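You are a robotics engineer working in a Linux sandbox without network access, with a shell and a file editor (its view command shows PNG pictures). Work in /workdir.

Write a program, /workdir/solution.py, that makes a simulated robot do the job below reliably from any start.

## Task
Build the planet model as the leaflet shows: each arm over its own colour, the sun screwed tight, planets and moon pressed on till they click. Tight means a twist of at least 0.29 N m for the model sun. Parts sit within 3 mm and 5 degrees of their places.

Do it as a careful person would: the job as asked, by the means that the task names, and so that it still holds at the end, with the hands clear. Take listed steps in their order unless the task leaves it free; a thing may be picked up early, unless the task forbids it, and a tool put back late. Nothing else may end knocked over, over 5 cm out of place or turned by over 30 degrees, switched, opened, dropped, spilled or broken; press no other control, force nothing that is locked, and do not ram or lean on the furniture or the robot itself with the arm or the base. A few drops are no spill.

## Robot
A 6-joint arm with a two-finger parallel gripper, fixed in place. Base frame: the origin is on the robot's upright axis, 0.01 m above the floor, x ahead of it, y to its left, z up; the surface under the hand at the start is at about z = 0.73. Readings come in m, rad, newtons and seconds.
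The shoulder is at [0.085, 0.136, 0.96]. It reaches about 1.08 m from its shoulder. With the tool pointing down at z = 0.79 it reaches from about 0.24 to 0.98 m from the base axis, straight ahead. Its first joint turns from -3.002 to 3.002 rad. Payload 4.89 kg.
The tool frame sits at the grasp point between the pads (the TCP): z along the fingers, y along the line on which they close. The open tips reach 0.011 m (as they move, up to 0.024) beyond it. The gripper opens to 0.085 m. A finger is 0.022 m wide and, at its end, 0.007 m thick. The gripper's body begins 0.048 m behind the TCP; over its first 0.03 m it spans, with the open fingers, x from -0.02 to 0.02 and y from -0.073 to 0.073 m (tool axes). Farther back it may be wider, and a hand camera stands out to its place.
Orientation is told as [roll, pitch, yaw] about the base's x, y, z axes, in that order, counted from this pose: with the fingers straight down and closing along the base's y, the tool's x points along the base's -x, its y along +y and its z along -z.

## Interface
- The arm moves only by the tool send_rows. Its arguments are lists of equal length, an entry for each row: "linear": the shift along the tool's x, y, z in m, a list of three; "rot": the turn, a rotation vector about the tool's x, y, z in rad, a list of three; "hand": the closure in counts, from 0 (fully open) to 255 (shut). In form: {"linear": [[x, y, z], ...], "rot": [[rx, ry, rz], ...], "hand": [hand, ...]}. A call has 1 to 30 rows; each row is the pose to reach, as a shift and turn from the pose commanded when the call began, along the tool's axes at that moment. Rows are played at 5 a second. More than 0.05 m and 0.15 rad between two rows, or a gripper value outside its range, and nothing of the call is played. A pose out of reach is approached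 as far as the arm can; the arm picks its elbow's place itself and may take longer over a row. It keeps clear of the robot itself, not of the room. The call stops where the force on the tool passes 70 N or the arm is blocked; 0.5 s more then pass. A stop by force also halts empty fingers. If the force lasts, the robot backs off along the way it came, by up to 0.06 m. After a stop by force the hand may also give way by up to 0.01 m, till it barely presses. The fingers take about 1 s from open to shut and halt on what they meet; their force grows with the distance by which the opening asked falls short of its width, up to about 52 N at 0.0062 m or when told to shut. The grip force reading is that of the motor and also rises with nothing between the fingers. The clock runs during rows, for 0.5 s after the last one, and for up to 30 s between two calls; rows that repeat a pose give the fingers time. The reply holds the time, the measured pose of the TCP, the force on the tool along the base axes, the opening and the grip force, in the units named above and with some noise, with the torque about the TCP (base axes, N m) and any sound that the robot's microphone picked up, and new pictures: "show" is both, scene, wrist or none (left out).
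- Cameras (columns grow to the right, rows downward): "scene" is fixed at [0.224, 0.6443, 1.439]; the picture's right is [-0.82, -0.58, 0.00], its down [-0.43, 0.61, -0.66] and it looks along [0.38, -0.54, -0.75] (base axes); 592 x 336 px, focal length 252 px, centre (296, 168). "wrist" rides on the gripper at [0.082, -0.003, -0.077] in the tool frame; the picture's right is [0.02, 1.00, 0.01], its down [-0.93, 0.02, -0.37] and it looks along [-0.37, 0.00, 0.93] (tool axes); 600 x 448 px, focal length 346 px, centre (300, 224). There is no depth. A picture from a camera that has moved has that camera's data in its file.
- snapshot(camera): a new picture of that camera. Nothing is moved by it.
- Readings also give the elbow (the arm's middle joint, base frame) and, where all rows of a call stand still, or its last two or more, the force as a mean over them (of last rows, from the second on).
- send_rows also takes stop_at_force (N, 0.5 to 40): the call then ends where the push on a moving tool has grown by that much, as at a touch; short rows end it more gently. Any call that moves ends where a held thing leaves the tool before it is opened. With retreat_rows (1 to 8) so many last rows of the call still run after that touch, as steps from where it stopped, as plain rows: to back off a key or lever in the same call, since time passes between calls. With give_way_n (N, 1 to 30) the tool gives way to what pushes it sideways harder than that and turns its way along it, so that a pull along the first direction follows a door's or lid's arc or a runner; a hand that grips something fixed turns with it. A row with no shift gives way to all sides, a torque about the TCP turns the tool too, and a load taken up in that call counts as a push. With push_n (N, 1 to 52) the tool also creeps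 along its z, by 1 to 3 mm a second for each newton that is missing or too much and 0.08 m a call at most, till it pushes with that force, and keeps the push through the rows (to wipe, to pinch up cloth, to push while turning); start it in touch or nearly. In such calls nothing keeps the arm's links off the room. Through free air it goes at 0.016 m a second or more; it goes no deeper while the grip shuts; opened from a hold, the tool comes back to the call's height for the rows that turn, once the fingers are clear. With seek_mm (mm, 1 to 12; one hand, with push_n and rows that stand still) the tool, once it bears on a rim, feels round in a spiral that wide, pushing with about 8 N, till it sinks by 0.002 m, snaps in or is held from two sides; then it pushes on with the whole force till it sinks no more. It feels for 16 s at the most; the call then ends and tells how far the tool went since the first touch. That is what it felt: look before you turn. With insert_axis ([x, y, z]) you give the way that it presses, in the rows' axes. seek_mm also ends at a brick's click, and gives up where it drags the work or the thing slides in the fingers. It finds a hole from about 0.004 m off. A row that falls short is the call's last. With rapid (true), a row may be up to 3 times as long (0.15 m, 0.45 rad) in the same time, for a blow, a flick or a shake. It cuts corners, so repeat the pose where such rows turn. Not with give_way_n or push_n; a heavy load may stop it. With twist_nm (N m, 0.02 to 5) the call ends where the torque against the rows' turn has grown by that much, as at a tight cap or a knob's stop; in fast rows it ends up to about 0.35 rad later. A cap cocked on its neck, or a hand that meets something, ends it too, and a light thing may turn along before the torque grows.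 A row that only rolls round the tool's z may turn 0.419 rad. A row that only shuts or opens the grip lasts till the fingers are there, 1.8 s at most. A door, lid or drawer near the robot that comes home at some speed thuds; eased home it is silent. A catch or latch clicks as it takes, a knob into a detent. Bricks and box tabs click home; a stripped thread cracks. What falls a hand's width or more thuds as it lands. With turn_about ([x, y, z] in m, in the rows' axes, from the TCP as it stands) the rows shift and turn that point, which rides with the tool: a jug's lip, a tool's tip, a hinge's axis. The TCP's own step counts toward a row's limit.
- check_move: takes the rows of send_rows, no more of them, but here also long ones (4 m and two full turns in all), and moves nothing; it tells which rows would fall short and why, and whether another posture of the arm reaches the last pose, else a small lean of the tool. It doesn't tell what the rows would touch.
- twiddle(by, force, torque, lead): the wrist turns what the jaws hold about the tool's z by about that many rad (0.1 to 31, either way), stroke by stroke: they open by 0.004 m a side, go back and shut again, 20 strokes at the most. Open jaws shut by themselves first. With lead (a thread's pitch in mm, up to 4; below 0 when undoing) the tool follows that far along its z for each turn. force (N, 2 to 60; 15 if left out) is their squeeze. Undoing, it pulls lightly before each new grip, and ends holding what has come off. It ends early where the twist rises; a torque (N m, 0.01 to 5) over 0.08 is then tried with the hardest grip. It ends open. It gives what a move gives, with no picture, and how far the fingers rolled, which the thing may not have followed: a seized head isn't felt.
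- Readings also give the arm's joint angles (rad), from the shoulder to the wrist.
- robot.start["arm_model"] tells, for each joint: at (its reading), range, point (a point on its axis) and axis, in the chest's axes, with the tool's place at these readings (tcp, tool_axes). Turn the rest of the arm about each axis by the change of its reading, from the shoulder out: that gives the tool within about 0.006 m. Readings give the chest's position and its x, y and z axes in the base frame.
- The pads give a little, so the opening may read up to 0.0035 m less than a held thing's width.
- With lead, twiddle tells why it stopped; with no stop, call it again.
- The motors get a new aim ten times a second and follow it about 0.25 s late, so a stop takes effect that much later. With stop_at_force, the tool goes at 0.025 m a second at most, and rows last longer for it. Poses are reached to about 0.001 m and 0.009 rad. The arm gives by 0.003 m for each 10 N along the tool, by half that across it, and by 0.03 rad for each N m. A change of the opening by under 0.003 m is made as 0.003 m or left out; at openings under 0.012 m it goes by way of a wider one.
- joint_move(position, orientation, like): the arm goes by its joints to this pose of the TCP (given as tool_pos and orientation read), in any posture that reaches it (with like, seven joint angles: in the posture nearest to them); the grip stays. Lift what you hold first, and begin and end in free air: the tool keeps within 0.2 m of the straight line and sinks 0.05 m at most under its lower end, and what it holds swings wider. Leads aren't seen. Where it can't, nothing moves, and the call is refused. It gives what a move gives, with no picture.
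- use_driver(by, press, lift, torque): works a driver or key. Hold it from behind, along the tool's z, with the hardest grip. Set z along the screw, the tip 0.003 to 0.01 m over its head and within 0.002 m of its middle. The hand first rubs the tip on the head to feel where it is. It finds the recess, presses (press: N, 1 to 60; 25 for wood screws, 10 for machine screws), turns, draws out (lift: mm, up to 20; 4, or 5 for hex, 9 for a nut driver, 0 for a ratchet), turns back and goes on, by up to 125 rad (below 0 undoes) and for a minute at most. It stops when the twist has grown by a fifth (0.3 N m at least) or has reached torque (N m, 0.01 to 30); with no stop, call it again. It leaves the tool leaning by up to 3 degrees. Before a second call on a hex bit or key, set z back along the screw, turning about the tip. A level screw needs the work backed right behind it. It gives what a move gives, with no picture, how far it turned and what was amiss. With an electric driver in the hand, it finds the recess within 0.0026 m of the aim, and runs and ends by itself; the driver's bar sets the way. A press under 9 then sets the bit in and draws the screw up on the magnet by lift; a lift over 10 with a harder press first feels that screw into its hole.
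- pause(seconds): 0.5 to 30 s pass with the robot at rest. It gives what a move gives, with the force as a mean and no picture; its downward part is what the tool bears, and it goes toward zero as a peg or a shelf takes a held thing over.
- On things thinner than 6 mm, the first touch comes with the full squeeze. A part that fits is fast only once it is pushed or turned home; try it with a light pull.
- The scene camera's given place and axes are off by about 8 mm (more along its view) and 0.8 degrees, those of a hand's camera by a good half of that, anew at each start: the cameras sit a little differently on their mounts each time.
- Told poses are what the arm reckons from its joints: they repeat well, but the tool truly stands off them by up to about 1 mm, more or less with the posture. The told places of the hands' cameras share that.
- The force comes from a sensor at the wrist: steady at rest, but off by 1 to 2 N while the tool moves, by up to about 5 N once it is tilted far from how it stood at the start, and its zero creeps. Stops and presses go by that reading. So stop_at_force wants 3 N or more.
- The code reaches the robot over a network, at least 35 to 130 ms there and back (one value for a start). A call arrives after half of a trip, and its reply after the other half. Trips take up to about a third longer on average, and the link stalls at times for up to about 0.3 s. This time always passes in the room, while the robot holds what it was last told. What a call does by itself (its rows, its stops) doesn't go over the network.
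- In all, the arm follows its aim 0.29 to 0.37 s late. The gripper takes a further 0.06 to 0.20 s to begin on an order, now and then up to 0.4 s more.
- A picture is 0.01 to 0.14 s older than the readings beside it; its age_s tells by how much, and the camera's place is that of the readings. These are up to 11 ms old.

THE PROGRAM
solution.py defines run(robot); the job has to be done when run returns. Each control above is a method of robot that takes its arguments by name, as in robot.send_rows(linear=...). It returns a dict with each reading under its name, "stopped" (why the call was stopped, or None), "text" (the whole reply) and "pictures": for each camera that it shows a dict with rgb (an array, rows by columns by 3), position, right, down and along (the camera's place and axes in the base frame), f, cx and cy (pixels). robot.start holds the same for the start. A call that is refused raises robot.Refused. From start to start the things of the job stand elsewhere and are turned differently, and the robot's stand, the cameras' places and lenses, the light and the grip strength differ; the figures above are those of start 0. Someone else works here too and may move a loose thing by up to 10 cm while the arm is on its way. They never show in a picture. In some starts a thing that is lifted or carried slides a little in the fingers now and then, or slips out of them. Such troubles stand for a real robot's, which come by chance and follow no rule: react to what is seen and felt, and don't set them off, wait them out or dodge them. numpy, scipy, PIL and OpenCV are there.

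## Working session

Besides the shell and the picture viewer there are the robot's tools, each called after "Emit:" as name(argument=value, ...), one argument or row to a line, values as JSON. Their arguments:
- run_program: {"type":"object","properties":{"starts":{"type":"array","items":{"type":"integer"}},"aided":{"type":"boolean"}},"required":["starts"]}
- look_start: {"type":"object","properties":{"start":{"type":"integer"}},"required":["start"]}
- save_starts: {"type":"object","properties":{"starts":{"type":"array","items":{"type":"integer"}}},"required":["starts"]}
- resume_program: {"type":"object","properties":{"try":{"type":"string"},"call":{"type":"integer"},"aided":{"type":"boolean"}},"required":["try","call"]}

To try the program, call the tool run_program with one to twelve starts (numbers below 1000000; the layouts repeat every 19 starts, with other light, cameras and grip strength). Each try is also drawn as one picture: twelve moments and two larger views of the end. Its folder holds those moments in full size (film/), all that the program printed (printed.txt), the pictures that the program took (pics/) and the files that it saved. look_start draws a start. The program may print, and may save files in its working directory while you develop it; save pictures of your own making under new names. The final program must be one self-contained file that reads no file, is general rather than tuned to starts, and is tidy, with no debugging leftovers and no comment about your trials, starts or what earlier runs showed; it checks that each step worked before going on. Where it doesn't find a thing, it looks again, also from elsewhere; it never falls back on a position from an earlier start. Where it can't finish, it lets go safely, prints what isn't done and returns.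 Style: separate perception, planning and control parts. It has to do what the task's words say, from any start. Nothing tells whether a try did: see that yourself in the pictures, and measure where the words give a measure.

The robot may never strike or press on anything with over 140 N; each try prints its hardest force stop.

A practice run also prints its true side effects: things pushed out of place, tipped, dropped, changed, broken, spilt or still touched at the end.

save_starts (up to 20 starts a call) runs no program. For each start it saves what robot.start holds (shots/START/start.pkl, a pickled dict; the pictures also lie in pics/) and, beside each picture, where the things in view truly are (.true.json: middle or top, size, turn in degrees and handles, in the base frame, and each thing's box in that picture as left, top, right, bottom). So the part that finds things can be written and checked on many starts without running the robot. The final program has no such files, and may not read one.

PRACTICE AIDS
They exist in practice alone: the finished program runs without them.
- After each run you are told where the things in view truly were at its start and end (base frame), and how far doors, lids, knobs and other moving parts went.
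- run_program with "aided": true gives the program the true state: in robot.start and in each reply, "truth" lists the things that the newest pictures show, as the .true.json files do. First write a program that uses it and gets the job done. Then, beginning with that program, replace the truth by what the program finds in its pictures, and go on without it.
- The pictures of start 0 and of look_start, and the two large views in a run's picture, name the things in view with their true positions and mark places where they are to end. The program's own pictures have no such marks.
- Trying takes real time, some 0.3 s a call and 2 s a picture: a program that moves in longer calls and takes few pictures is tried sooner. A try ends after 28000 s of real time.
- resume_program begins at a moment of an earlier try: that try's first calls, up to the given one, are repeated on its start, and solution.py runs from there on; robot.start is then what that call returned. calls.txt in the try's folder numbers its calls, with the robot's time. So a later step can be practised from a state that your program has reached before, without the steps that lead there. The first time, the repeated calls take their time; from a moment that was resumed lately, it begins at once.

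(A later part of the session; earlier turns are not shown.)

```bash
cd /workdir && cat src/p5*.py
```

```text
# ======================================================================================================================
# Planning
# ======================================================================================================================

TOOL_DOWN = np.diag([-1.0, 1.0, -1.0])
HOVER = 0.042
TRAVEL_ROOM = 0.015
MAX_LEAN = 0.95
POST_BETWEEN_FINGERS = 0.064
BOX_MARGINS = np.array([0.6, 1, 3, 0.6, 1, 3, 4, 5, 5, 6, 6]) * MM

Posture = namedtuple("Posture", "spin spare body")
Grasp = namedtuple("Grasp", "held opening")
Target = namedtuple("Target", "goals obstacles")


def tool_axes(yaw, pitch=0.0):
    """The tool's axes with the camera looking along the heading yaw; a negative pitch points the fingers that way."""
    return turn(UP * yaw) @ turn([0, pitch, 0]) @ TOOL_DOWN


def lean(axes):
    """The angle between the fingers and straight down."""
    return np.arccos(np.clip(-axes[2, 2], -1, 1))


def tip_reach(opening):
    """How far the finger tips stand beyond the TCP."""
    return np.interp(opening / MM, [0, 18, 25, 35, 52, 68, 85], [23.2, 23.6, 23.3, 22.3, 19.7, 16.4, 10.2]) * MM


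def hand_boxes(opening):
    """The hand as boxes (lowest and highest corner) in the tool frame; the first six are the fingers."""
    w, t = opening / 2 / MM, tip_reach(opening) / MM
    finger = [[(-11, w, t - 18), (11, w + 8, t)], [(-14, w, t - 38), (14, w + 17, t - 18)],
              [(-20, w - 2, -78), (20, max(w + 31, 62), t - 38)]]
    mirrored = [[(a[0], -b[1], a[2]), (b[0], -a[1], b[2])] for a, b in finger]
    body = [[(-20, -40, -78), (20, 40, -48)], [(-45, -45, -240), (45, 45, -78)], [(-58, -17, -118), (-35, 17, -64)],
            [(62, -24, -110), (102, 24, -66)], [(35, -20, -130), (80, 20, -90)]]
    return np.array(finger + mirrored + body) * MM


def box_corners(boxes):
    return boxes[:, list(product((0, 1), repeat=3)), np.arange(3)]


def backed_off(tool, by):
    """The tool drawn upward along its pads."""
    return tool.shifted(by * unit(UP - tool.R[:, 1] * tool.R[2, 1]))


def hides(obstacles, eye, point, radius):
    """Whether something stands between the eye and a thing of this radius."""
    sight = np.linspace(point + unit(eye - point) * (radius + 0.012), eye, 25)
    return gap_between(beads(sight, 0.6 * radius), obstacles) < 0


def ranked(options, penalty):
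    """Yields (cost, option) pairs by cost plus penalty(option), working out only the penalties that matter."""
    heap = [(cost, k, False, option) for k, (cost, option) in enumerate(options)]
    heapify(heap)
    while heap and heap[0][0] < np.inf:
        cost, k, complete, option = heappop(heap)
        if complete:
            yield cost, option
        else:
            heappush(heap, (cost + penalty(option), k, True, option))


def tightness(room, wanted):
    """A cost that grows as the room falls short of what is wanted."""
    return np.inf if room < 0 else max(1 - room / wanted, 0)


class Kinematics:
    """The arm's geometry, read from the robot's own model."""

    def __init__(self, start):
        model = start["arm_model"]
        points, across, last = np.array(model["point"]), np.array(model["axis"][1]), np.array(model["axis"][6])
        wrist = points[6] + last * ((points[5] - points[6]) @ last)
        self.base = start["chest position"] + points[0]
        self.side, self.hand = (wrist - points[0]) @ across, norm(model["tcp"] - wrist)
        self.upper, self.fore, self.link = norm(np.cross(np.diff([*points[[1, 3, 4]], wrist], axis=0), across))

    def posture(self, tool):
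        """The wrist's unwrapped yaw, the angle left to the nearest joint limit and the lower arm as spheres."""
        x, _, z = tool.R.T
        wrist = tool.p - self.hand * z - self.base
        distance = max(norm(wrist[:2]), self.side)
        pan = bearing(wrist) - np.arcsin(self.side / distance)
        ahead, across, _ = turn(UP * pan).T
        slope = np.arctan2(z @ ahead, z[2]) - np.pi / 2
        link = ahead * np.sin(slope) + UP * np.cos(slope)
        end = wrist - self.link * link - self.side * across
        bend = np.arccos(np.clip((end @ end - self.upper ** 2 - self.fore ** 2) / (2 * self.upper * self.fore), -1, 1))
        roll = np.arctan2(-x @ np.cross(z, link), -x @ link)
        rise = np.arctan2(end[2], end @ ahead) - np.arctan2(np.sin(bend), self.fore / self.upper + np.cos(bend))
        forearm = end - np.outer([0, 0.08, 0.16], ahead * np.cos(rise) + UP * np.sin(rise))
        spare = min(3.0 - abs(roll), bend - 0.15, 2.65 - bend, (distance - self.side - 0.1) / self.side)
        return Posture(pan - roll, spare, beads(self.base + [wrist, wrist - self.link * link, *forearm], 0.06))

    def within_reach(self, tool):
        """The pose, drawn toward the robot if it is too far away."""
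        choices = [tool.shifted(-heading(bearing(tool.p)) * inward) for inward in np.arange(0, 0.2, 0.02)]
        return next((choice for choice in choices if self.posture(choice).spare > 0), tool)

    def glide(self, a, b, step=0.045, angle=0.14):
        """Poses along the straight line from a to b, turning the way that the wrist has room for."""
        ends = []
        for tool in (a, b):
            tilt, spin = swing(-UP, tool.R[:, 2]), self.posture(tool).spin
            ends.append([*tool.p, *tilt, spin + wrap(bearing(-turn(-tilt) @ tool.R[:, 0]) - spin)])
        change = np.subtract(*ends)
        count = int(max(norm(change[:3]) / step, (norm(change[3:6]) + abs(change[6])) / angle)) + 1
        return [Pose(x[:3], turn(x[3:6]) @ tool_axes(x[6])) for x in np.linspace(*ends, count + 1)[1:]]


class Scene:
    """What is known about the work: where the fixtures are, which parts lie loose and which are built in."""

    def __init__(self):
        self.stand = self.board = self.leaflet = None
        self.sectors, self.loose, self.built = {}, {}, []

    def expect_stand(self, stand):
        """Until the board is seen, takes it to lie under the stand, facing the robot."""
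        self.stand, self.board = stand, Pose(stand.p, turn(UP * (bearing(stand.p) - np.pi / 2)))

    def seat(self, part):
        """The part's pose in the finished model."""
        if part in PLANETS:
            arm, pin = PLANETS[part]
            return self.seat(ARMS[arm]) @ Pose(ARMS[arm].pins[pin] + UP * (RISER_TOP + part.foot))
        below = sum(other.height for other in PARTS[:PARTS.index(part)])
        sector = self.sectors.get(part, self.sectors[SQUARE_ARM])
        return self.stand @ Pose(UP * (COLLAR_TOP + below + part.foot), SECTORS[sector])

    def peg(self, part):
        """How far the post or pin reaches above the underside of the seated part."""
        if part in PLANETS:
            return PIN_TOP - RISER_TOP
        return self.stand(UP * (POST_TOP + part.foot))[2] - self.seat(part).p[2]

    def drop(self, part):
        """How far above its seat a part has to be let go, because the post would meet the palm."""
        return max(self.peg(part) - POST_BETWEEN_FINGERS, 0)

    def model(self, parts, drop=None):
        """These parts on the stand, as spheres, over the heights at which they may hang."""
        if drop is None:
            drop = min(map(self.drop, parts), default=0)
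        return np.vstack([beads([], 0)] + [body_at(part, self.seat(part).shifted(UP * z)) for part in parts
                                           for z in np.linspace(0, drop, int(np.ceil(drop / 0.03)) + 1)])

    def fixtures(self):
        """The stand, pegs and leaflet as spheres; a leaflet that wasn't seen counts as a wall behind the board."""
        leaflets = [self.leaflet] if self.leaflet else [self.board @ Pose([u, 0.2, 0]) for u in (-0.21, 0.21)]
        a, b, c, _ = LEAFLET_CORNERS
        sheet = np.linspace(a, b, 19)[:, None] + np.linspace(0, c - b, 14)
        return np.vstack([np.column_stack([self.stand(STAND_BODY[:, :3]), STAND_BODY[:, 3]]),
                          beads(self.board(PEGS - UP * 2 * MM), PEG_RADIUS)]
                         + [beads(leaflet(sheet), 0.018) for leaflet in leaflets])

    def taken(self, *but):
        """The loose parts, as spheres."""
        return np.vstack([beads([], 0)] + [body_at(part, pose) for part, pose in self.loose.items() if part not in but])

    def obstacles(self, but=None, drop=None):
        return np.vstack([self.fixtures(), self.taken(but), self.model(self.built, drop)])


class Planner:
    """Chooses routes, viewpoints, grasps and places that the arm reaches without touching anything."""

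    def __init__(self, scene, kinematics):
        self.scene, self.kinematics = scene, kinematics

    def room(self, tool, opening, obstacles, floor=0.0):
        """How far the robot stays from the obstacles; negative where it would touch, be too low or not reach."""
        posture, boxes, board = self.kinematics.posture(tool), hand_boxes(opening), self.scene.board
        if posture.spare < 0 or posture.body[:, 2].min() < board.p[2] + floor + 0.08:
            return -1.0
        corners = tool(box_corners(boxes))
        if ((corners[..., 2] - ground(board, corners, 2.5 * MM)).min(1) < floor + BOX_MARGINS).any():
            return -1.0
        near = obstacles[(norm(obstacles[:, :3] - tool(-0.1 * UP)) < 0.19)
                         & (obstacles[:, 2] + obstacles[:, 3] > corners[..., 2].min() - 0.03)]
        points = tool.local(near[:, None, :3])
        gaps = norm(np.maximum(boxes[:, 0] - points, points - boxes[:, 1]).clip(0)) - near[:, 3:] - BOX_MARGINS
        tall = obstacles[obstacles[:, 2] > posture.body[:, 2].min() - 0.11]
        return min(gaps.min(initial=0.03), gap_between(posture.body, tall))

    def access(self, part, tool, opening, obstacles):
        """The cost of bringing the open hand down to this pose and closing it on the part there."""
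        if self.kinematics.posture(tool).spare < 0.08:
            return np.inf
        room = self.room(tool, 2 * part.radius * self.scene.stand.scale, obstacles)
        for height in np.linspace(0, HOVER, 4):
            if room >= 0:
                room = min(room, self.room(backed_off(tool, height), opening, obstacles))
        return tightness(room, 5 * MM)

    def route(self, start, goal, opening, load):
        """The corners of a low, clear way for the hand and its load (spheres in the tool frame), or None."""
        obstacles, board = self.scene.obstacles(), self.scene.board

        def room(tool):
            carried = np.column_stack([tool(load[:, :3]), load[:, 3]])
            lowest = np.min(carried[:, 2] - carried[:, 3], initial=tool(box_corners(hand_boxes(opening)))[..., 2].min())
            tall = obstacles[obstacles[:, 2] + obstacles[:, 3] > lowest - TRAVEL_ROOM]
            return min(self.room(tool, opening, tall), gap_between(carried, tall), lowest - board.p[2], TRAVEL_ROOM)

        def clear(a, b, wanted):
            way = self.kinematics.glide(a, b, 0.018, 0.08)
            spins = [self.kinematics.posture(tool).spin for tool in way]
            return (abs(np.diff(spins)) < 1).all() and all(room(tool) >= wanted for tool in way)

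        def raised(tool, level):
            return self.kinematics.within_reach(tool.shifted(UP * max(level - tool.p[2], 0)))

        if self.kinematics.posture(goal).spare < 0:
            return None
        for detour, level in product((False, True), board.p[2] + np.array([0, 0.09, 0.12, 0.16, 0.2, 0.24, 0.3, 0.38])):
            a, b = raised(start, level), raised(goal, level)
            way = self.kinematics.glide(a, b)
            corners = [a, Pose([*board.p[:2], level], way[len(way) // 2].R), b] if detour else [a, b]
            if (all(room(corner) >= TRAVEL_ROOM for corner in corners)
                    and all(clear(*leg, TRAVEL_ROOM) for leg in zip(corners, corners[1:]))
                    and all(clear(end, top, min(room(end) - MM, 3 * MM)) for end, top in ((start, a), (goal, b)))):
                return [c for c in corners if min(norm(c.p - start.p), norm(c.p - goal.p)) > MM] + [goal]
        return None

    def viewpoints(self, tool, opening, camera, point, distance, slant, yaw=None, seen=(), radius=0.0, side=None):
        """Tool poses, the best first, that aim the camera at the point: from that side, or from others than those seen."""
        obstacles, spin = self.scene.obstacles(), self.kinematics.posture(tool).spin
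        yaw = spin if yaw is None else yaw
        options = []
        for tilt, azimuth in [(0, 0), *product((0.25, 0.5, 0.8, 1.1), yaw + np.arange(12) * np.pi / 6)]:
            look = heading(azimuth) * np.sin(tilt) - UP * np.cos(tilt)
            apart = min([norm(look - unit(point - view.camera.p)) for view in seen], default=2)
            amiss = max(1.4 * np.sin(slant) + 0.1 - apart, 0) if side is None else norm(look + side) + (apart < 0.2)
            options += [(abs(tilt - slant) + 3 * amiss + 2 * farther + 0.15 * abs(twist),
                         (look, distance * (1 + farther), yaw + twist))
                        for farther, twist in product((0, 0.15, 0.35, 0.6, 1), np.arange(-3, 5) * np.pi / 4)]

        def pose(look, away, facing):
            axes = turn(swing(tool_axes(facing) @ camera.R[:, 2], look)) @ tool_axes(facing)
            return Pose(point - look * away - axes @ camera.p, axes)

        def penalty(option):
            there = pose(*option)
            posture = self.kinematics.posture(there)
            if lean(there.R) > MAX_LEAN or posture.spare < 0.08 or self.room(there, opening, obstacles, 0.045) < 0.02:
                return np.inf
            return 0.1 * abs(posture.spin - spin) + 1.5 * (radius > 0 and hides(obstacles, there(camera.p), point, radius))

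        return (pose(*option) for _, option in ranked(options, penalty))

    def mounting(self, part):
        """Where the part is let go on the model, with what stands round that place."""
        seat, drop = self.scene.seat(part), self.scene.drop(part)
        turns = 1 if isinstance(part, Arm) else 4 if part is SLEEVE else 24
        obstacles = self.scene.obstacles(part, drop)
        return Target([(0.0, seat.shifted(UP * drop).turned(UP * 2 * np.pi * k / turns)) for k in range(turns)],
                      obstacles[norm(obstacles[:, :2] - seat.p[:2]) > part.radius])

    def parking(self, part, axes, near):
        """Free places on the board, clear of the finished model, for the part turned to these axes."""
        scene = self.scene
        obstacles = np.vstack([scene.obstacles(part), scene.model(PARTS)])
        spots = scene.board(level_grid(np.zeros(3), BOARD_HALF - 0.03, 0.012)).reshape(-1, 3)
        free = (norm(spots[:, None, :2] - obstacles[:, :2]) - obstacles[:, 3]).min(1) - part.radius
        inside = (BOARD_HALF - abs(scene.board.local(spots)[:, :2])).min(1)
        costs = (0.5 * norm(spots - near) + 30 * (0.03 - free).clip(0) + 4 * (0.07 - inside).clip(0)
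                 + 5 * (abs(norm(spots[:, :2]) - 0.67) - 0.14).clip(0))
        height = max(np.max(part.body[:, 3] - part.body[:, :3] @ axes[2]), part.foot * axes[2, 2]) * scene.stand.scale
        goals = []
        for _ in range(5):
            cost, spot = costs.min(), spots[costs.argmin()]
            costs[norm(spots - spot) < 0.06] = np.inf
            for k in range(12):
                goal = Pose(spot + UP * height, turn(UP * k * np.pi / 6) @ axes, scene.stand.scale)
                body = body_at(part, goal)
                if gap_between(body, obstacles) > 0.008 and (ground(scene.board, body[:, :3]) == spot[2]).all():
                    goals.append((cost, goal))
        return Target([(cost - goals[0][0], goal) for cost, goal in goals], scene.obstacles(part))

    def placings(self, part, grasp, target, spin):
        """(cost, goal) for the goals at which the hand can let go of the part, the best first."""
        hold = grasp.held.inverse()
        postures = [self.kinematics.posture(goal @ hold) for _, goal in target.goals]
        return ranked([(cost + 0.03 * abs(posture.spin - spin) + 0.3 * tightness(posture.spare, 0.4), goal)
                       for (cost, goal), posture in zip(target.goals, postures)],
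                      lambda goal: self.access(part, goal @ hold, grasp.opening, target.obstacles))

    def grasp(self, part, target, spin, also=beads([], 0), straight=False):
        """The best way to take the loose part so that it can be put at the target, or None."""
        pose = self.scene.loose[part]
        width, anchor = 2 * part.radius * pose.scale, pose(UP * part.face)
        obstacles = np.vstack([self.scene.obstacles(part), also, np.column_stack([pose(part.limb[:, :3]), part.limb[:, 3]])])
        obstacles = obstacles[norm(obstacles[:, :3] - anchor) < 0.4]
        grips = [(0.06 * k * (k + 1) + 40 * abs(offset) + 0.2 * (spare < 0.01), [offset, 0, tip_reach(width) - depth], spare)
                 for k, depth in enumerate(part.grip_depths) for spare in (0.012, 0.007)
                 for offset in ([0] if straight else [0, -5.5 * MM, 5.5 * MM])]
        options = []
        for yaw, pitch in product(np.radians(range(0, 360, 10)), np.radians([0] if straight else range(-36, 49, 6))):
            axes = (np.eye(3) if type(part) is Ball else pose.R) @ tool_axes(yaw, pitch)
            leans = np.array([lean(axes), lean(target.goals[0][1].R @ pose.R.T @ axes)])
            posture = self.kinematics.posture(Pose(anchor - axes @ grips[0][1], axes))
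            if leans.max() < MAX_LEAN and posture.spare > 0:
                cost = (0.3 * leans.sum() + 0.5 * leans @ leans + 2 * abs(axes[:, 1] @ pose.R[:, 2])
                        + 0.03 * abs(posture.spin - spin) + 0.3 * tightness(posture.spare, 0.4))
                options += [(cost + extra, (Pose(anchor - axes @ point, axes), width + spare)) for extra, point, spare in grips]

        def penalty(option):
            tool, opening = option
            taking = self.access(part, tool, opening, obstacles)
            if taking == np.inf:
                return taking
            placings = self.placings(part, Grasp(tool.inverse() @ pose, opening), target, self.kinematics.posture(tool).spin)
            return taking + next(placings, [np.inf])[0]

        return next((Grasp(tool.inverse() @ pose, opening) for _, (tool, opening) in ranked(options, penalty)), None)

    def rehousing(self, part, spin):
        """A grasp and a target that put the part in a free place, as nearly upright as the hand can turn it."""
        pose = self.scene.loose[part]
        back = swing(pose.R[:, 2], UP)
        tilts = [0.0]
        if isinstance(part, Ball) and pose.tilt > 0.2:
            tilts += [0.15, *np.arange(part.fallen_tilt, pose.tilt - 0.3, 0.25), pose.tilt]
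        for tilt in tilts:
            target = self.parking(part, turn(back - unit(back) * tilt) @ pose.R, pose.p)
            grasp = self.grasp(part, target, spin) if target.goals and pose.tilt - tilt < 1.4 else None
            if grasp:
                return grasp, target
        return None

    def in_the_way(self, part):
        """Whether the growing model would hit or cover the loose part before its turn comes."""
        flat = [1, 1, 0, 1]
        coming = self.scene.model(PARTS[:PARTS.index(part)])
        gap = gap_between(body_at(part, self.scene.loose[part]) * flat, coming * flat)
        return gap < 0.008 or (gap < 0.05 and not self.grasp(part, self.mounting(part), 0.0, coming))
```

```bash
cd /workdir && cat src/p6*.py
```

```text
# ======================================================================================================================
# Control
# ======================================================================================================================

BOARD_LEVEL = 0.745
# Views of the stand: the camera's distance, the hand's yaw from the stand's bearing, its pitch and a step to the side.
CALIBRATION_VIEWS = [(0.42, 0, 0.35, 0), (0.32, 0, 0.3, -0.16), (0.28, -1.5, -0.4, 0), (0.31, -2.6, 0.3, 0),
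                     (0.32, 0, 0.3, 0.16), (0.28, 1.5, -0.4, 0), (0.31, 2.6, 0.3, 0)]
# Close views of each kind of part: their number, distance and slant.
CLOSE_VIEWS = {Arm: (2, 0.2, 0.8), Sleeve: (2, 0.2, 0.8), RingedBall: (3, 0.18, 0.8), Ball: (3, 0.16, 1.1)}


class Setback(Exception):
    """A step didn't work; the job looks again and takes it up anew."""


class Hand:
    """Moves the arm and the fingers, and keeps their latest readings."""

    def __init__(self, robot, planner):
        self.robot, self.planner = robot, planner
        self.closure = 0
        self.part = self.grasp = None
        self.read(robot.start)
        self.aim = self.tool

    def read(self, reply):
        self.reply, self.opening = reply, reply["grip_width"]
        self.tool = Pose(reply["tool_pos"], Rotation.from_euler("xyz", reply["orientation"]).as_matrix() @ TOOL_DOWN)
        self.roll = reply["joint angles"][-1]
        self.spin = reply["joint angles"][0] - self.roll

    def send(self, steps, **options):
        """Plays poses given in the frame of the commanded pose, the aim. Returns whether something stopped them."""
        shifts, turns = [step.p.tolist() for step in steps], [turn_vector(step.R).tolist() for step in steps]
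        self.read(self.robot.send_rows(linear=shifts, rot=turns, hand=[self.closure] * len(steps), **options))
        self.aim = self.aim @ Pose(shifts[-1], turn(turns[-1]))
        if norm(self.aim.p - self.tool.p) > MM:
            self.aim.p = self.tool.p
        if norm(turn_vector(self.aim.R.T @ self.tool.R)) > 0.01:
            self.aim.R = self.tool.R
        if self.part and not self.spans(self.part):
            self.part = None
            raise Setback("it slipped out of the fingers")
        return bool(self.reply["stopped"])

    @property
    def load(self):
        """The pose of the part in the hand."""
        return self.tool @ self.grasp.held

    @load.setter
    def load(self, pose):
        self.grasp = self.grasp._replace(held=self.tool.inverse() @ pose)

    def spans(self, part):
        return abs(self.opening - 2 * part.radius * self.grasp.held.scale) < 3 * MM

    def move(self, goal, step=0.045, **options):
        """Goes straight to the goal. Returns whether something stopped the hand."""
        for _ in range(10):
            way = self.planner.kinematics.glide(self.aim, goal, step)
            if self.send([self.aim.inverse() @ pose for pose in way[:30]], **options):
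                return True
            if len(way) <= 30:
                break
        return False

    def travel(self, goal):
        """Goes to the goal by a clear route. Returns False, without moving, if there is none."""
        load = body_at(self.part, self.grasp.held) if self.part else beads([], 0)
        route = self.planner.route(self.tool, goal, self.opening, load)
        for corner in route or []:
            if self.move(corner) or norm(self.tool.p - corner.p) > 0.012:
                raise Setback("the arm stopped on its way")
        return route is not None

    def rise(self, by=HOVER):
        self.move(backed_off(self.tool, by), 0.012)

    def set_fingers(self, opening):
        self.closure = int(np.interp(opening / MM, [0, 9, 13.3, 18.3, 25.4, 35.1, 52.3, 68.3, 85],
                                     [255, 230, 215, 200, 180, 150, 100, 50, 0]))
        self.send([HERE] * 2)

    def let_go(self):
        self.part = None
        self.set_fingers(self.grasp.opening)

    def twist(self, angle, step, advance=0.0, **options):
        """Rolls the tool about its own axis. Returns whether something stopped it."""
        count = int(abs(angle) / step) + 1
        return self.send([Pose(UP * advance * k / count, turn(UP * angle * k / count)) for k in range(1, count + 1)],
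                         **options)

    def picture(self):
        self.send([HERE] * 2, show="wrist")
        return self.reply["pictures"]["wrist"]


class Scout:
    """Takes the wrist camera where it is needed and keeps the scene up to date."""

    def __init__(self, hand, start):
        self.hand, self.planner, self.scene = hand, hand.planner, hand.planner.scene
        self.first_views = [View(start["pictures"][camera]) for camera in ("scene", "wrist")]
        self.camera = hand.tool.inverse() @ self.first_views[1].told
        self.mount, self.white = HERE, None
        self.false_leads, self.doubted = [], HERE

    def view(self):
        picture = self.hand.picture()
        return self.balanced(View(picture, self.mount, self.hand.tool(box_corners(hand_boxes(self.hand.opening)[:6]))))

    def balanced(self, view):
        white = board_white(view, self.scene.board)
        view.white = self.white = self.white if white is None else white
        return view

    def look_at(self, point, distance, slant, **wishes):
        """A view of the point, or None if the camera can't get there."""
        hand = self.hand
        choices = self.planner.viewpoints(hand.tool, hand.opening, self.camera @ self.mount, point, distance, slant, **wishes)
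        return self.view() if any(map(hand.travel, islice(choices, 10))) else None

    def look_around(self, point, count, distance, slant, radius=0.0):
        """Views of a thing of this radius, each from another side."""
        views = []
        for _ in range(count):
            views += filter(None, [self.look_at(point, distance, slant, seen=views, radius=radius)])
        return views

    def stand_guesses(self):
        """Places at which to look for the stand: where the first pictures show it, then all along the table."""
        spots = [spot_stand(view, np.array([0.55, 0, BOARD_LEVEL]), (0.6, 1.0), 0.004) for view in self.first_views]
        return ([pose for _, pose in sorted(spots, key=lambda s: -s[0]) if pose and 0.35 < norm(pose.p[:2]) < 0.95]
                + [Pose(0.65 * heading(angle) + UP * BOARD_LEVEL) for angle in (0, 0.5, 1, -0.5, -1)])

    def circle_stand(self, guess):
        """Views of the stand from all sides, each with the pose at which it shows the stand."""
        views, sightings = [], []
        for distance, facing, pitch, aside in CALIBRATION_VIEWS:
            self.scene.expect_stand(sightings[0] if sightings else guess)
            stand = self.scene.stand
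            axes = tool_axes(bearing(stand.p) + facing, pitch)
            eye = stand.p + UP * STAND_TOP + axes @ (aside * self.camera.R[:, 0] - distance * self.camera.R[:, 2])
            tool = self.planner.kinematics.within_reach(Pose(eye - axes @ self.camera.p, axes))
            view = self.hand.travel(tool) and self.view()
            sighting = view and sight_stand(view, stand)
            if sighting:
                views.append(view)
                sightings.append(sighting)
            elif not sightings:
                break
        return views, sightings

    def find_fixtures(self):
        """Finds the stand and the board, and calibrates the camera on the way. Returns the views taken."""
        for guess in self.stand_guesses():
            views, sightings = self.circle_stand(guess)
            if len(views) >= 5:
                stand, mount, agreement = calibrate(views, sightings)
                if agreement > 0.8:
                    self.mount, self.scene.stand = mount, stand
                    self.scene.board = find_board(views + self.first_views[:1], stand)
                    return [self.balanced(view) for view in views]
        raise Setback("the stand is nowhere to be seen")

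    def sweep(self, distance, slant):
        """Views that cover the board and the table round it."""
        board = self.scene.board
        columns = np.linspace(-0.46, 0.46, round(1.7 / distance))
        spots = board([(u, v, 0) for k, u in enumerate(columns) for v in (-0.16, 0.02, 0.2)[::(-1) ** k]])
        return list(filter(None, [self.look_at(spot, distance, slant, yaw=board.yaw + np.pi / 2) for spot in spots]))

    def survey(self):
        scene = self.scene
        self.hand.set_fingers(0)
        views = self.find_fixtures()
        scene.sectors = read_sectors(views, scene.stand)
        views += self.sweep(0.28, 0.0)
        scene.board = refine_board(scene.board, views)
        scene.leaflet = find_leaflet(views, scene.board)
        for _ in range(2):
            self.find_missing(views)
        self.search(*PARTS)

    def find_missing(self, views, skipped=(), *where):
        scene = self.scene
        missing = [part for part in PARTS if part not in scene.loose and part not in scene.built]
        taken = np.vstack([scene.obstacles(drop=0), beads(skipped, 0.005)])
        scene.loose.update(locate(missing, views, scene.board, taken, *where))

    def search(self, *parts):
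        """Looks over the whole table, closer each time, until these parts show."""
        for distance, slant in ((0.28, 0.25), (0.22, 0.5)):
            if any(part not in self.scene.loose for part in parts):
                views = self.sweep(distance, slant) + self.look_around(self.scene.stand.p, 4, distance, 0.8)
                self.find_missing(views, self.false_leads)

    def refresh(self, part, views, centre):
        """Finds the part, and those of its neighbours that these views show, anew."""
        loose = self.scene.loose
        shown = [other for other, pose in loose.items() if other is part
                 or (norm(pose.p[:2] - centre[:2]) < 0.1 and len(views_of(other, pose, views)) > 1)]
        self.find_missing(views, (), centre, 0.15, [(other, loose.pop(other)) for other in shown])

    def inspect(self, part):
        """Looks closely at a loose part, makes sure that it is this one and returns its pose."""
        scene = self.scene
        for _ in range(4):
            self.search(part)
            if part not in scene.loose:
                self.false_leads.clear()
                raise Setback("it is nowhere to be seen")
            centre = scene.loose[part](UP * part.face)
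            views = self.look_around(centre, *CLOSE_VIEWS[type(part)], part.radius)
            self.refresh(part, views, centre)
            if part not in scene.loose:
                self.false_leads.append(centre)
            elif norm(scene.loose[part].p[:2] - centre[:2]) < 0.025 and self.identify(part, views):
                self.false_leads.clear()
                if type(part) is Ball:
                    self.orient(part, views)
                return scene.loose[part]
        raise Setback("it isn't where it seemed to be")

    def identify(self, part, views):
        """Whether these close views show the part itself. If they show a similar one, the two are swapped."""
        scene, pose = self.scene, self.scene.loose[part]
        alike = [other for other in PARTS if type(other) is type(part) and other not in [part, *scene.built]
                 and abs(other.radius / part.radius - 1) < 0.25]
        winner = best_match([part, *alike], pose, views)
        if winner in scene.loose:
            scene.loose[part] = scene.loose[winner]
        else:
            del scene.loose[part]
        scene.loose[winner] = pose
        return winner is part

    def orient(self, ball, views):
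        """Finds out which way the ball's neck points, from more sides if that isn't plain."""
        board, pose = self.scene.board, self.scene.loose[ball]
        for remaining in range(4, -1, -1):
            pose, doubt = orient_ball(ball, fit(ball.outline, pose, views, slack(0.003, 0.003))[0], views, board)
            if doubt is None or not remaining:
                break
            views += filter(None, [self.look_at(pose.p, 0.15, 1.1, seen=views, radius=ball.radius, side=doubt)])
        self.scene.loose[ball] = pose

    def last_look(self, part):
        """The part's pose just before the grip. A doubt is dropped once the part is found again in the same place."""
        pose = self.scene.loose[part]
        found = confirm(part, pose, self.view())
        if found is None and norm(pose.p - self.doubted.p) > 2 * MM:
            self.doubted = pose
            raise Setback("it has been moved")
        return found or pose

    def see_load(self, carried):
        """Measures how the part sits between the fingers. Returns the view."""
        hand, view = self.hand, self.view()
        hand.load = measure_held(hand.part, hand.load, hand.tool, view, carried)
        return view

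    def follow_stand(self, view):
        """Measures the stand again in this view. Returns whether it was seen where it was."""
        stand = track_stand(self.scene.stand, view)
        self.scene.stand = stand or self.scene.stand
        return stand is not None

    def refind_stand(self):
        """Looks for the stand from above, in case it was moved."""
        scene = self.scene
        view = self.look_at(scene.stand.p, 0.38, 0.0)
        if view and not self.follow_stand(view):
            scene.stand = sight_stand(view, scene.stand) or scene.stand
            scene.sectors = read_sectors([view], scene.stand)

    def check_mounted(self, part):
        """Counts the part as built if a close look shows it in its place on the model. Returns whether it does."""
        scene, views = self.scene, []
        scene.built.append(part)
        shown = False
        try:
            while len(views) < 3 and not shown:
                middle = body_at(part, scene.seat(part))[:, :3].mean(0)
                view = self.look_at(middle, 0.24, 0.5, seen=views, radius=part.radius)
                if not view:
                    break
                views.append(view)
                self.follow_stand(view)
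                shown = shows_mounted(part, scene.seat(part), scene.drop(part), view)
        finally:
            if not shown:
                scene.built.remove(part)
        return shown

    def find_caught(self, part):
        """The pose of a part that has slipped on to the post or on to its pin, or None if it isn't there."""
        seat, peg = self.scene.seat(part), self.scene.peg(part)
        self.scene.loose[part] = seat.shifted(UP * peg)
        views = self.look_around(seat.p + UP * peg * 0.7, 3, 0.22, 0.8, part.radius)
        del self.scene.loose[part]
        return locate_on_peg(part, seat, peg, views) if views else None
```

```bash
cd /workdir && cat src/p7*.py
```

```text
# ======================================================================================================================
# The job
# ======================================================================================================================

ATTEMPTS = 6
TIGHT, TIGHTENING = 0.29, 0.39
THREAD_PITCH = 1.0 * MM
WRIST_SWING = 2.9
ARM_GIVE = 0.3 * MM
FEELING_OFFSETS = np.vstack([np.zeros(3), circle(np.zeros(3), 0.9 * MM, 6)[:, :3], circle(np.zeros(3), 1.8 * MM, 10)[:, :3]])


class Builder:
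    """Takes the leaflet's steps in order, checks each one and takes it up again after a setback."""

    def __init__(self, robot):
        self.scene = Scene()
        self.planner = Planner(self.scene, Kinematics(robot.start))
        self.hand = Hand(robot, self.planner)
        self.scout = Scout(self.hand, robot.start)
        self.planned = self.origin = None  # of the part in the hand: the grasp as planned, and where it lay
        self.fastened = set()

    def build(self):
        if not self.persist("survey", self.scout.survey):
            return
        for part in PARTS:
            self.make_room()
            if not self.persist(part.name, self.install, part) and part not in PLANETS:
                return

    def persist(self, subject, step, *arguments):
        """Takes a step until it works. Returns whether it did."""
        for _ in range(ATTEMPTS):
            try:
                self.free_hand()
                step(*arguments)
                return True
            except Setback as setback:
                print(f"{subject}: {setback}")
        return False

    def make_room(self):
        for part in PARTS:
            if part in self.scene.loose and self.planner.in_the_way(part):
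                self.persist(part.name, self.clear_away, part)

    def clear_away(self, part):
        self.scout.inspect(part)
        self.rehouse(part)

    def install(self, part):
        lost = part not in self.scene.loose
        if lost and (isinstance(part, Sleeve) or part in self.fastened) and self.scout.check_mounted(part):
            return
        if not lost or part in self.fastened or not self.unhook(part):
            self.fetch(part)
        if part is SUN:
            self.screw_on()
        elif part in PLANETS:
            self.press_on(part)
        else:
            self.slide_on(part)
        if not self.scout.check_mounted(part):
            raise Setback("it doesn't show in its place")

    def unhook(self, part):
        """Picks the part up if it hangs loosely on the post or on its pin. Returns whether it did."""
        scene, pose = self.scene, self.scout.find_caught(part)
        if pose is None:
            return False
        scene.loose[part] = pose
        try:
            if not self.pick_to_mount(part):
                raise Setback("it is caught where the hand can't get at it")
        finally:
            scene.loose.pop(part, None)
        self.hand.rise(max(scene.seat(part).p[2] + scene.peg(part) + 0.02 - self.hand.load.p[2], 0))
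        return True

    def fetch(self, part):
        """Picks the part up, first standing it upright or moving it if need be."""
        for _ in range(6):
            pose = self.scout.inspect(part)
            if (isinstance(part, Sleeve) or pose.tilt < 0.1) and self.pick_to_mount(part):
                return
            self.rehouse(part)
        raise Setback("it can't be stood where the hand can take it")

    def pick_to_mount(self, part):
        """Picks the part up in a way that fits the model. Returns False, without moving, if there is none."""
        grasp = self.planner.grasp(part, self.planner.mounting(part), self.hand.spin, straight=part is SUN)
        if grasp:
            self.pick(part, grasp)
        return grasp is not None

    def rehouse(self, part):
        """Moves the part to a free place or, if the fingers can't get at it, a part that lies next to it."""
        loose = self.scene.loose
        gaps = {other: gap_between(body_at(part, loose[part]), body_at(other, pose)) for other, pose in loose.items()}
        for other in sorted((other for other in gaps if gaps[other] < 0.025), key=gaps.get):
            plan = self.planner.rehousing(other, self.hand.spin)
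            if plan:
                self.pick(other, plan[0])
                return self.set_down(plan[1])
        raise Setback("the hand can't get at it")

    def pick(self, part, grasp):
        hand, loose = self.hand, self.scene.loose
        hand.grasp = self.planned = grasp
        hand.set_fingers(grasp.opening)
        if not hand.travel(backed_off(loose[part] @ grasp.held.inverse(), HOVER)):
            raise Setback("there is no clear way to it")
        pose = loose[part] = self.origin = self.scout.last_look(part)
        tool = pose @ grasp.held.inverse()
        hand.move(tool, 0.005, stop_at_force=5)
        if norm(hand.tool.p - tool.p) > 2.5 * MM:
            hand.rise()
            raise Setback("the fingers met something on the way down")
        hand.set_fingers(0)
        if not hand.spans(part):
            hand.let_go()
            hand.rise()
            raise Setback("the fingers didn't close on it")
        hand.part, hand.load = part, loose.pop(part).shifted(-hand.tool.R[:, 1] * hand.tool.local(pose(UP * part.face))[1])
        self.scout.see_load(carried=False)
        hand.rise()

    def hover(self, target, height):
        """Carries the part to this height over the target and sees how it sits. Returns the goal and the view."""
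        hand = self.hand
        for _, goal in islice(self.planner.placings(hand.part, self.planned, target, hand.spin), 5):
            if hand.travel(goal.shifted(UP * height) @ hand.grasp.held.inverse()):
                return goal, self.scout.see_load(carried=True)
        raise Setback("there is no clear way to its place")

    def lower(self, goal, height, force, step, **options):
        """Brings the part straight down to the goal from this height. Returns how far above the goal it ends."""
        hand = self.hand
        tool = goal @ hand.grasp.held.inverse()
        hand.move(tool.shifted(UP * height), 0.012)
        hand.move(tool.shifted(-UP * 2 * MM), step, stop_at_force=force, **options)
        return hand.load.p[2] - goal.p[2]

    def set_down(self, target):
        hand, part = self.hand, self.hand.part
        goal, _ = self.hover(target, HOVER)
        self.lower(goal, 0.006, 3, 0.0015)
        self.scene.loose[part] = hand.load
        hand.let_go()
        hand.rise()

    def free_hand(self):
        """After a setback, sets down what is still in the hand and checks that the stand is where it was."""
        part = self.hand.part
        if part:
            axes = self.origin.R if isinstance(part, Ball) else turn(UP * self.hand.load.yaw)
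            target = self.planner.parking(part, axes, self.hand.tool.p)
            self.set_down(target._replace(goals=target.goals + [(10.0, self.origin)]))
            self.scout.refind_stand()

    def slide_on(self, part):
        """Threads an arm or the sleeve on to the post."""
        hand, scene = self.hand, self.scene
        target, stand = self.planner.mounting(part), scene.stand
        post = scene.peg(part) - scene.drop(part)
        goal, view = self.hover(target, post + 0.022)
        if not self.scout.follow_stand(view):
            raise Setback("the stand has been moved")
        short = self.lower(scene.stand @ stand.inverse() @ goal, post + 0.004, 20, 0.005, give_way_n=2)
        if short > 3 * MM:
            hand.rise(post + 0.022 - short)
            raise Setback("it doesn't go down the post")
        hand.let_go()
        hand.rise(post + 0.022)

    def feel_for_hole(self, goal, peg):
        """Lowers a ball's hole over a peg of this length, feeling round where it comes down on its rim."""
        for offset in FEELING_OFFSETS:
            if self.lower(goal.shifted(offset), peg + 2.5 * MM, 4, 0.001) < peg - 2 * MM:
                return
        self.hand.rise()
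        raise Setback("its hole doesn't find the pin")

    def press_on(self, planet):
        hand, scene = self.hand, self.scene
        arm, pin = ARMS[PLANETS[planet][0]], PLANETS[planet][1]
        goal, view = self.hover(self.planner.mounting(planet), HOVER)
        self.scout.follow_stand(view)
        top = measure_pin(arm, pin, scene.seat(arm), view)
        if top is None:
            raise Setback("its pin isn't where it was")
        goal = Pose(top + UP * planet.foot * goal.scale, goal.R, goal.scale)
        self.feel_for_hole(goal, scene.peg(planet))
        for force in (6, 9, 12, 16, 22, 30, 40):
            if "snap" in hand.reply["text"]:
                break
            depth = hand.load.p[2] - goal.p[2] + 1.5 * MM + ARM_GIVE * force
            hand.move(hand.tool.shifted(-UP * depth), 0.001, stop_at_force=force)
        else:
            hand.rise()
            raise Setback("it doesn't click")
        self.fastened.add(planet)
        hand.let_go()
        hand.rise()

    def screw_on(self):
        hand, scene = self.hand, self.scene
        goal, view = self.hover(self.planner.mounting(SUN), HOVER)
        if not self.scout.follow_stand(view):
            raise Setback("the stand has been moved")
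        hand.twist(-WRIST_SWING - hand.roll, 0.41)
        seat = scene.seat(SUN)
        self.feel_for_hole(Pose(seat.p, hand.load.R, seat.scale), scene.peg(SUN))
        for _ in range(12):
            stroke = WRIST_SWING - hand.roll
            if hand.twist(stroke, 0.2, THREAD_PITCH * stroke / (2 * np.pi), twist_nm=0.08):
                break
            self.regrip(-WRIST_SWING)
        twist = self.tighten()
        self.fastened.add(SUN)
        hand.let_go()
        hand.rise()
        if twist < TIGHT:
            print(f"The sun isn't tight: the twist reached {twist:.2f} N m.")

    def regrip(self, roll):
        """Takes a new grip with the wrist at this roll. Returns the torque reading of the free hand."""
        hand = self.hand
        hand.let_go()
        hand.twist(roll - hand.roll, 0.41)
        rest = hand.reply["ft_torque"][2]
        hand.set_fingers(0)
        return rest

    def tighten(self):
        """Twists in small steps, bearing down so that the stand doesn't turn along. Returns the twist reached."""
        hand, reached = self.hand, 0.0
        for push in (6, 12):
            rest, peaks = self.regrip(-1.0), [-1.0] * 4 + [0.0]
            while len(peaks) < 25 and peaks[-5] + 0.015 < peaks[-1] < TIGHTENING:
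                hand.twist(0.05, 0.03, push_n=push)
                peaks.append(max(peaks[-1], hand.reply["ft_torque"][2] - rest))
            reached = max(reached, peaks[-1])
            if reached > TIGHT + 0.05:
                break
        return reached

    def withdraw(self):
        """Leaves the hand empty and well clear of the model."""
        hand = self.hand
        try:
            self.free_hand()
        except Setback:
            hand.move(hand.tool.shifted(UP * (self.scene.board.p[2] - hand.tool.p[2])), 0.005, stop_at_force=4)
            hand.let_go()
        hand.travel(Pose(0.55 * heading(bearing(hand.tool.p)) + UP * (BOARD_LEVEL + 0.33), tool_axes(hand.spin)))


def run(robot):
    builder = Builder(robot)
    for stage in (builder.build, builder.withdraw):
        try:
            stage()
        except (Setback, robot.Refused) as trouble:
            print(f"Stopped: {trouble}")
    missing = [part.name for part in PARTS if part not in builder.scene.built]
    print(f"Not fitted: {', '.join(missing)}." if missing else "The model is built.")
```

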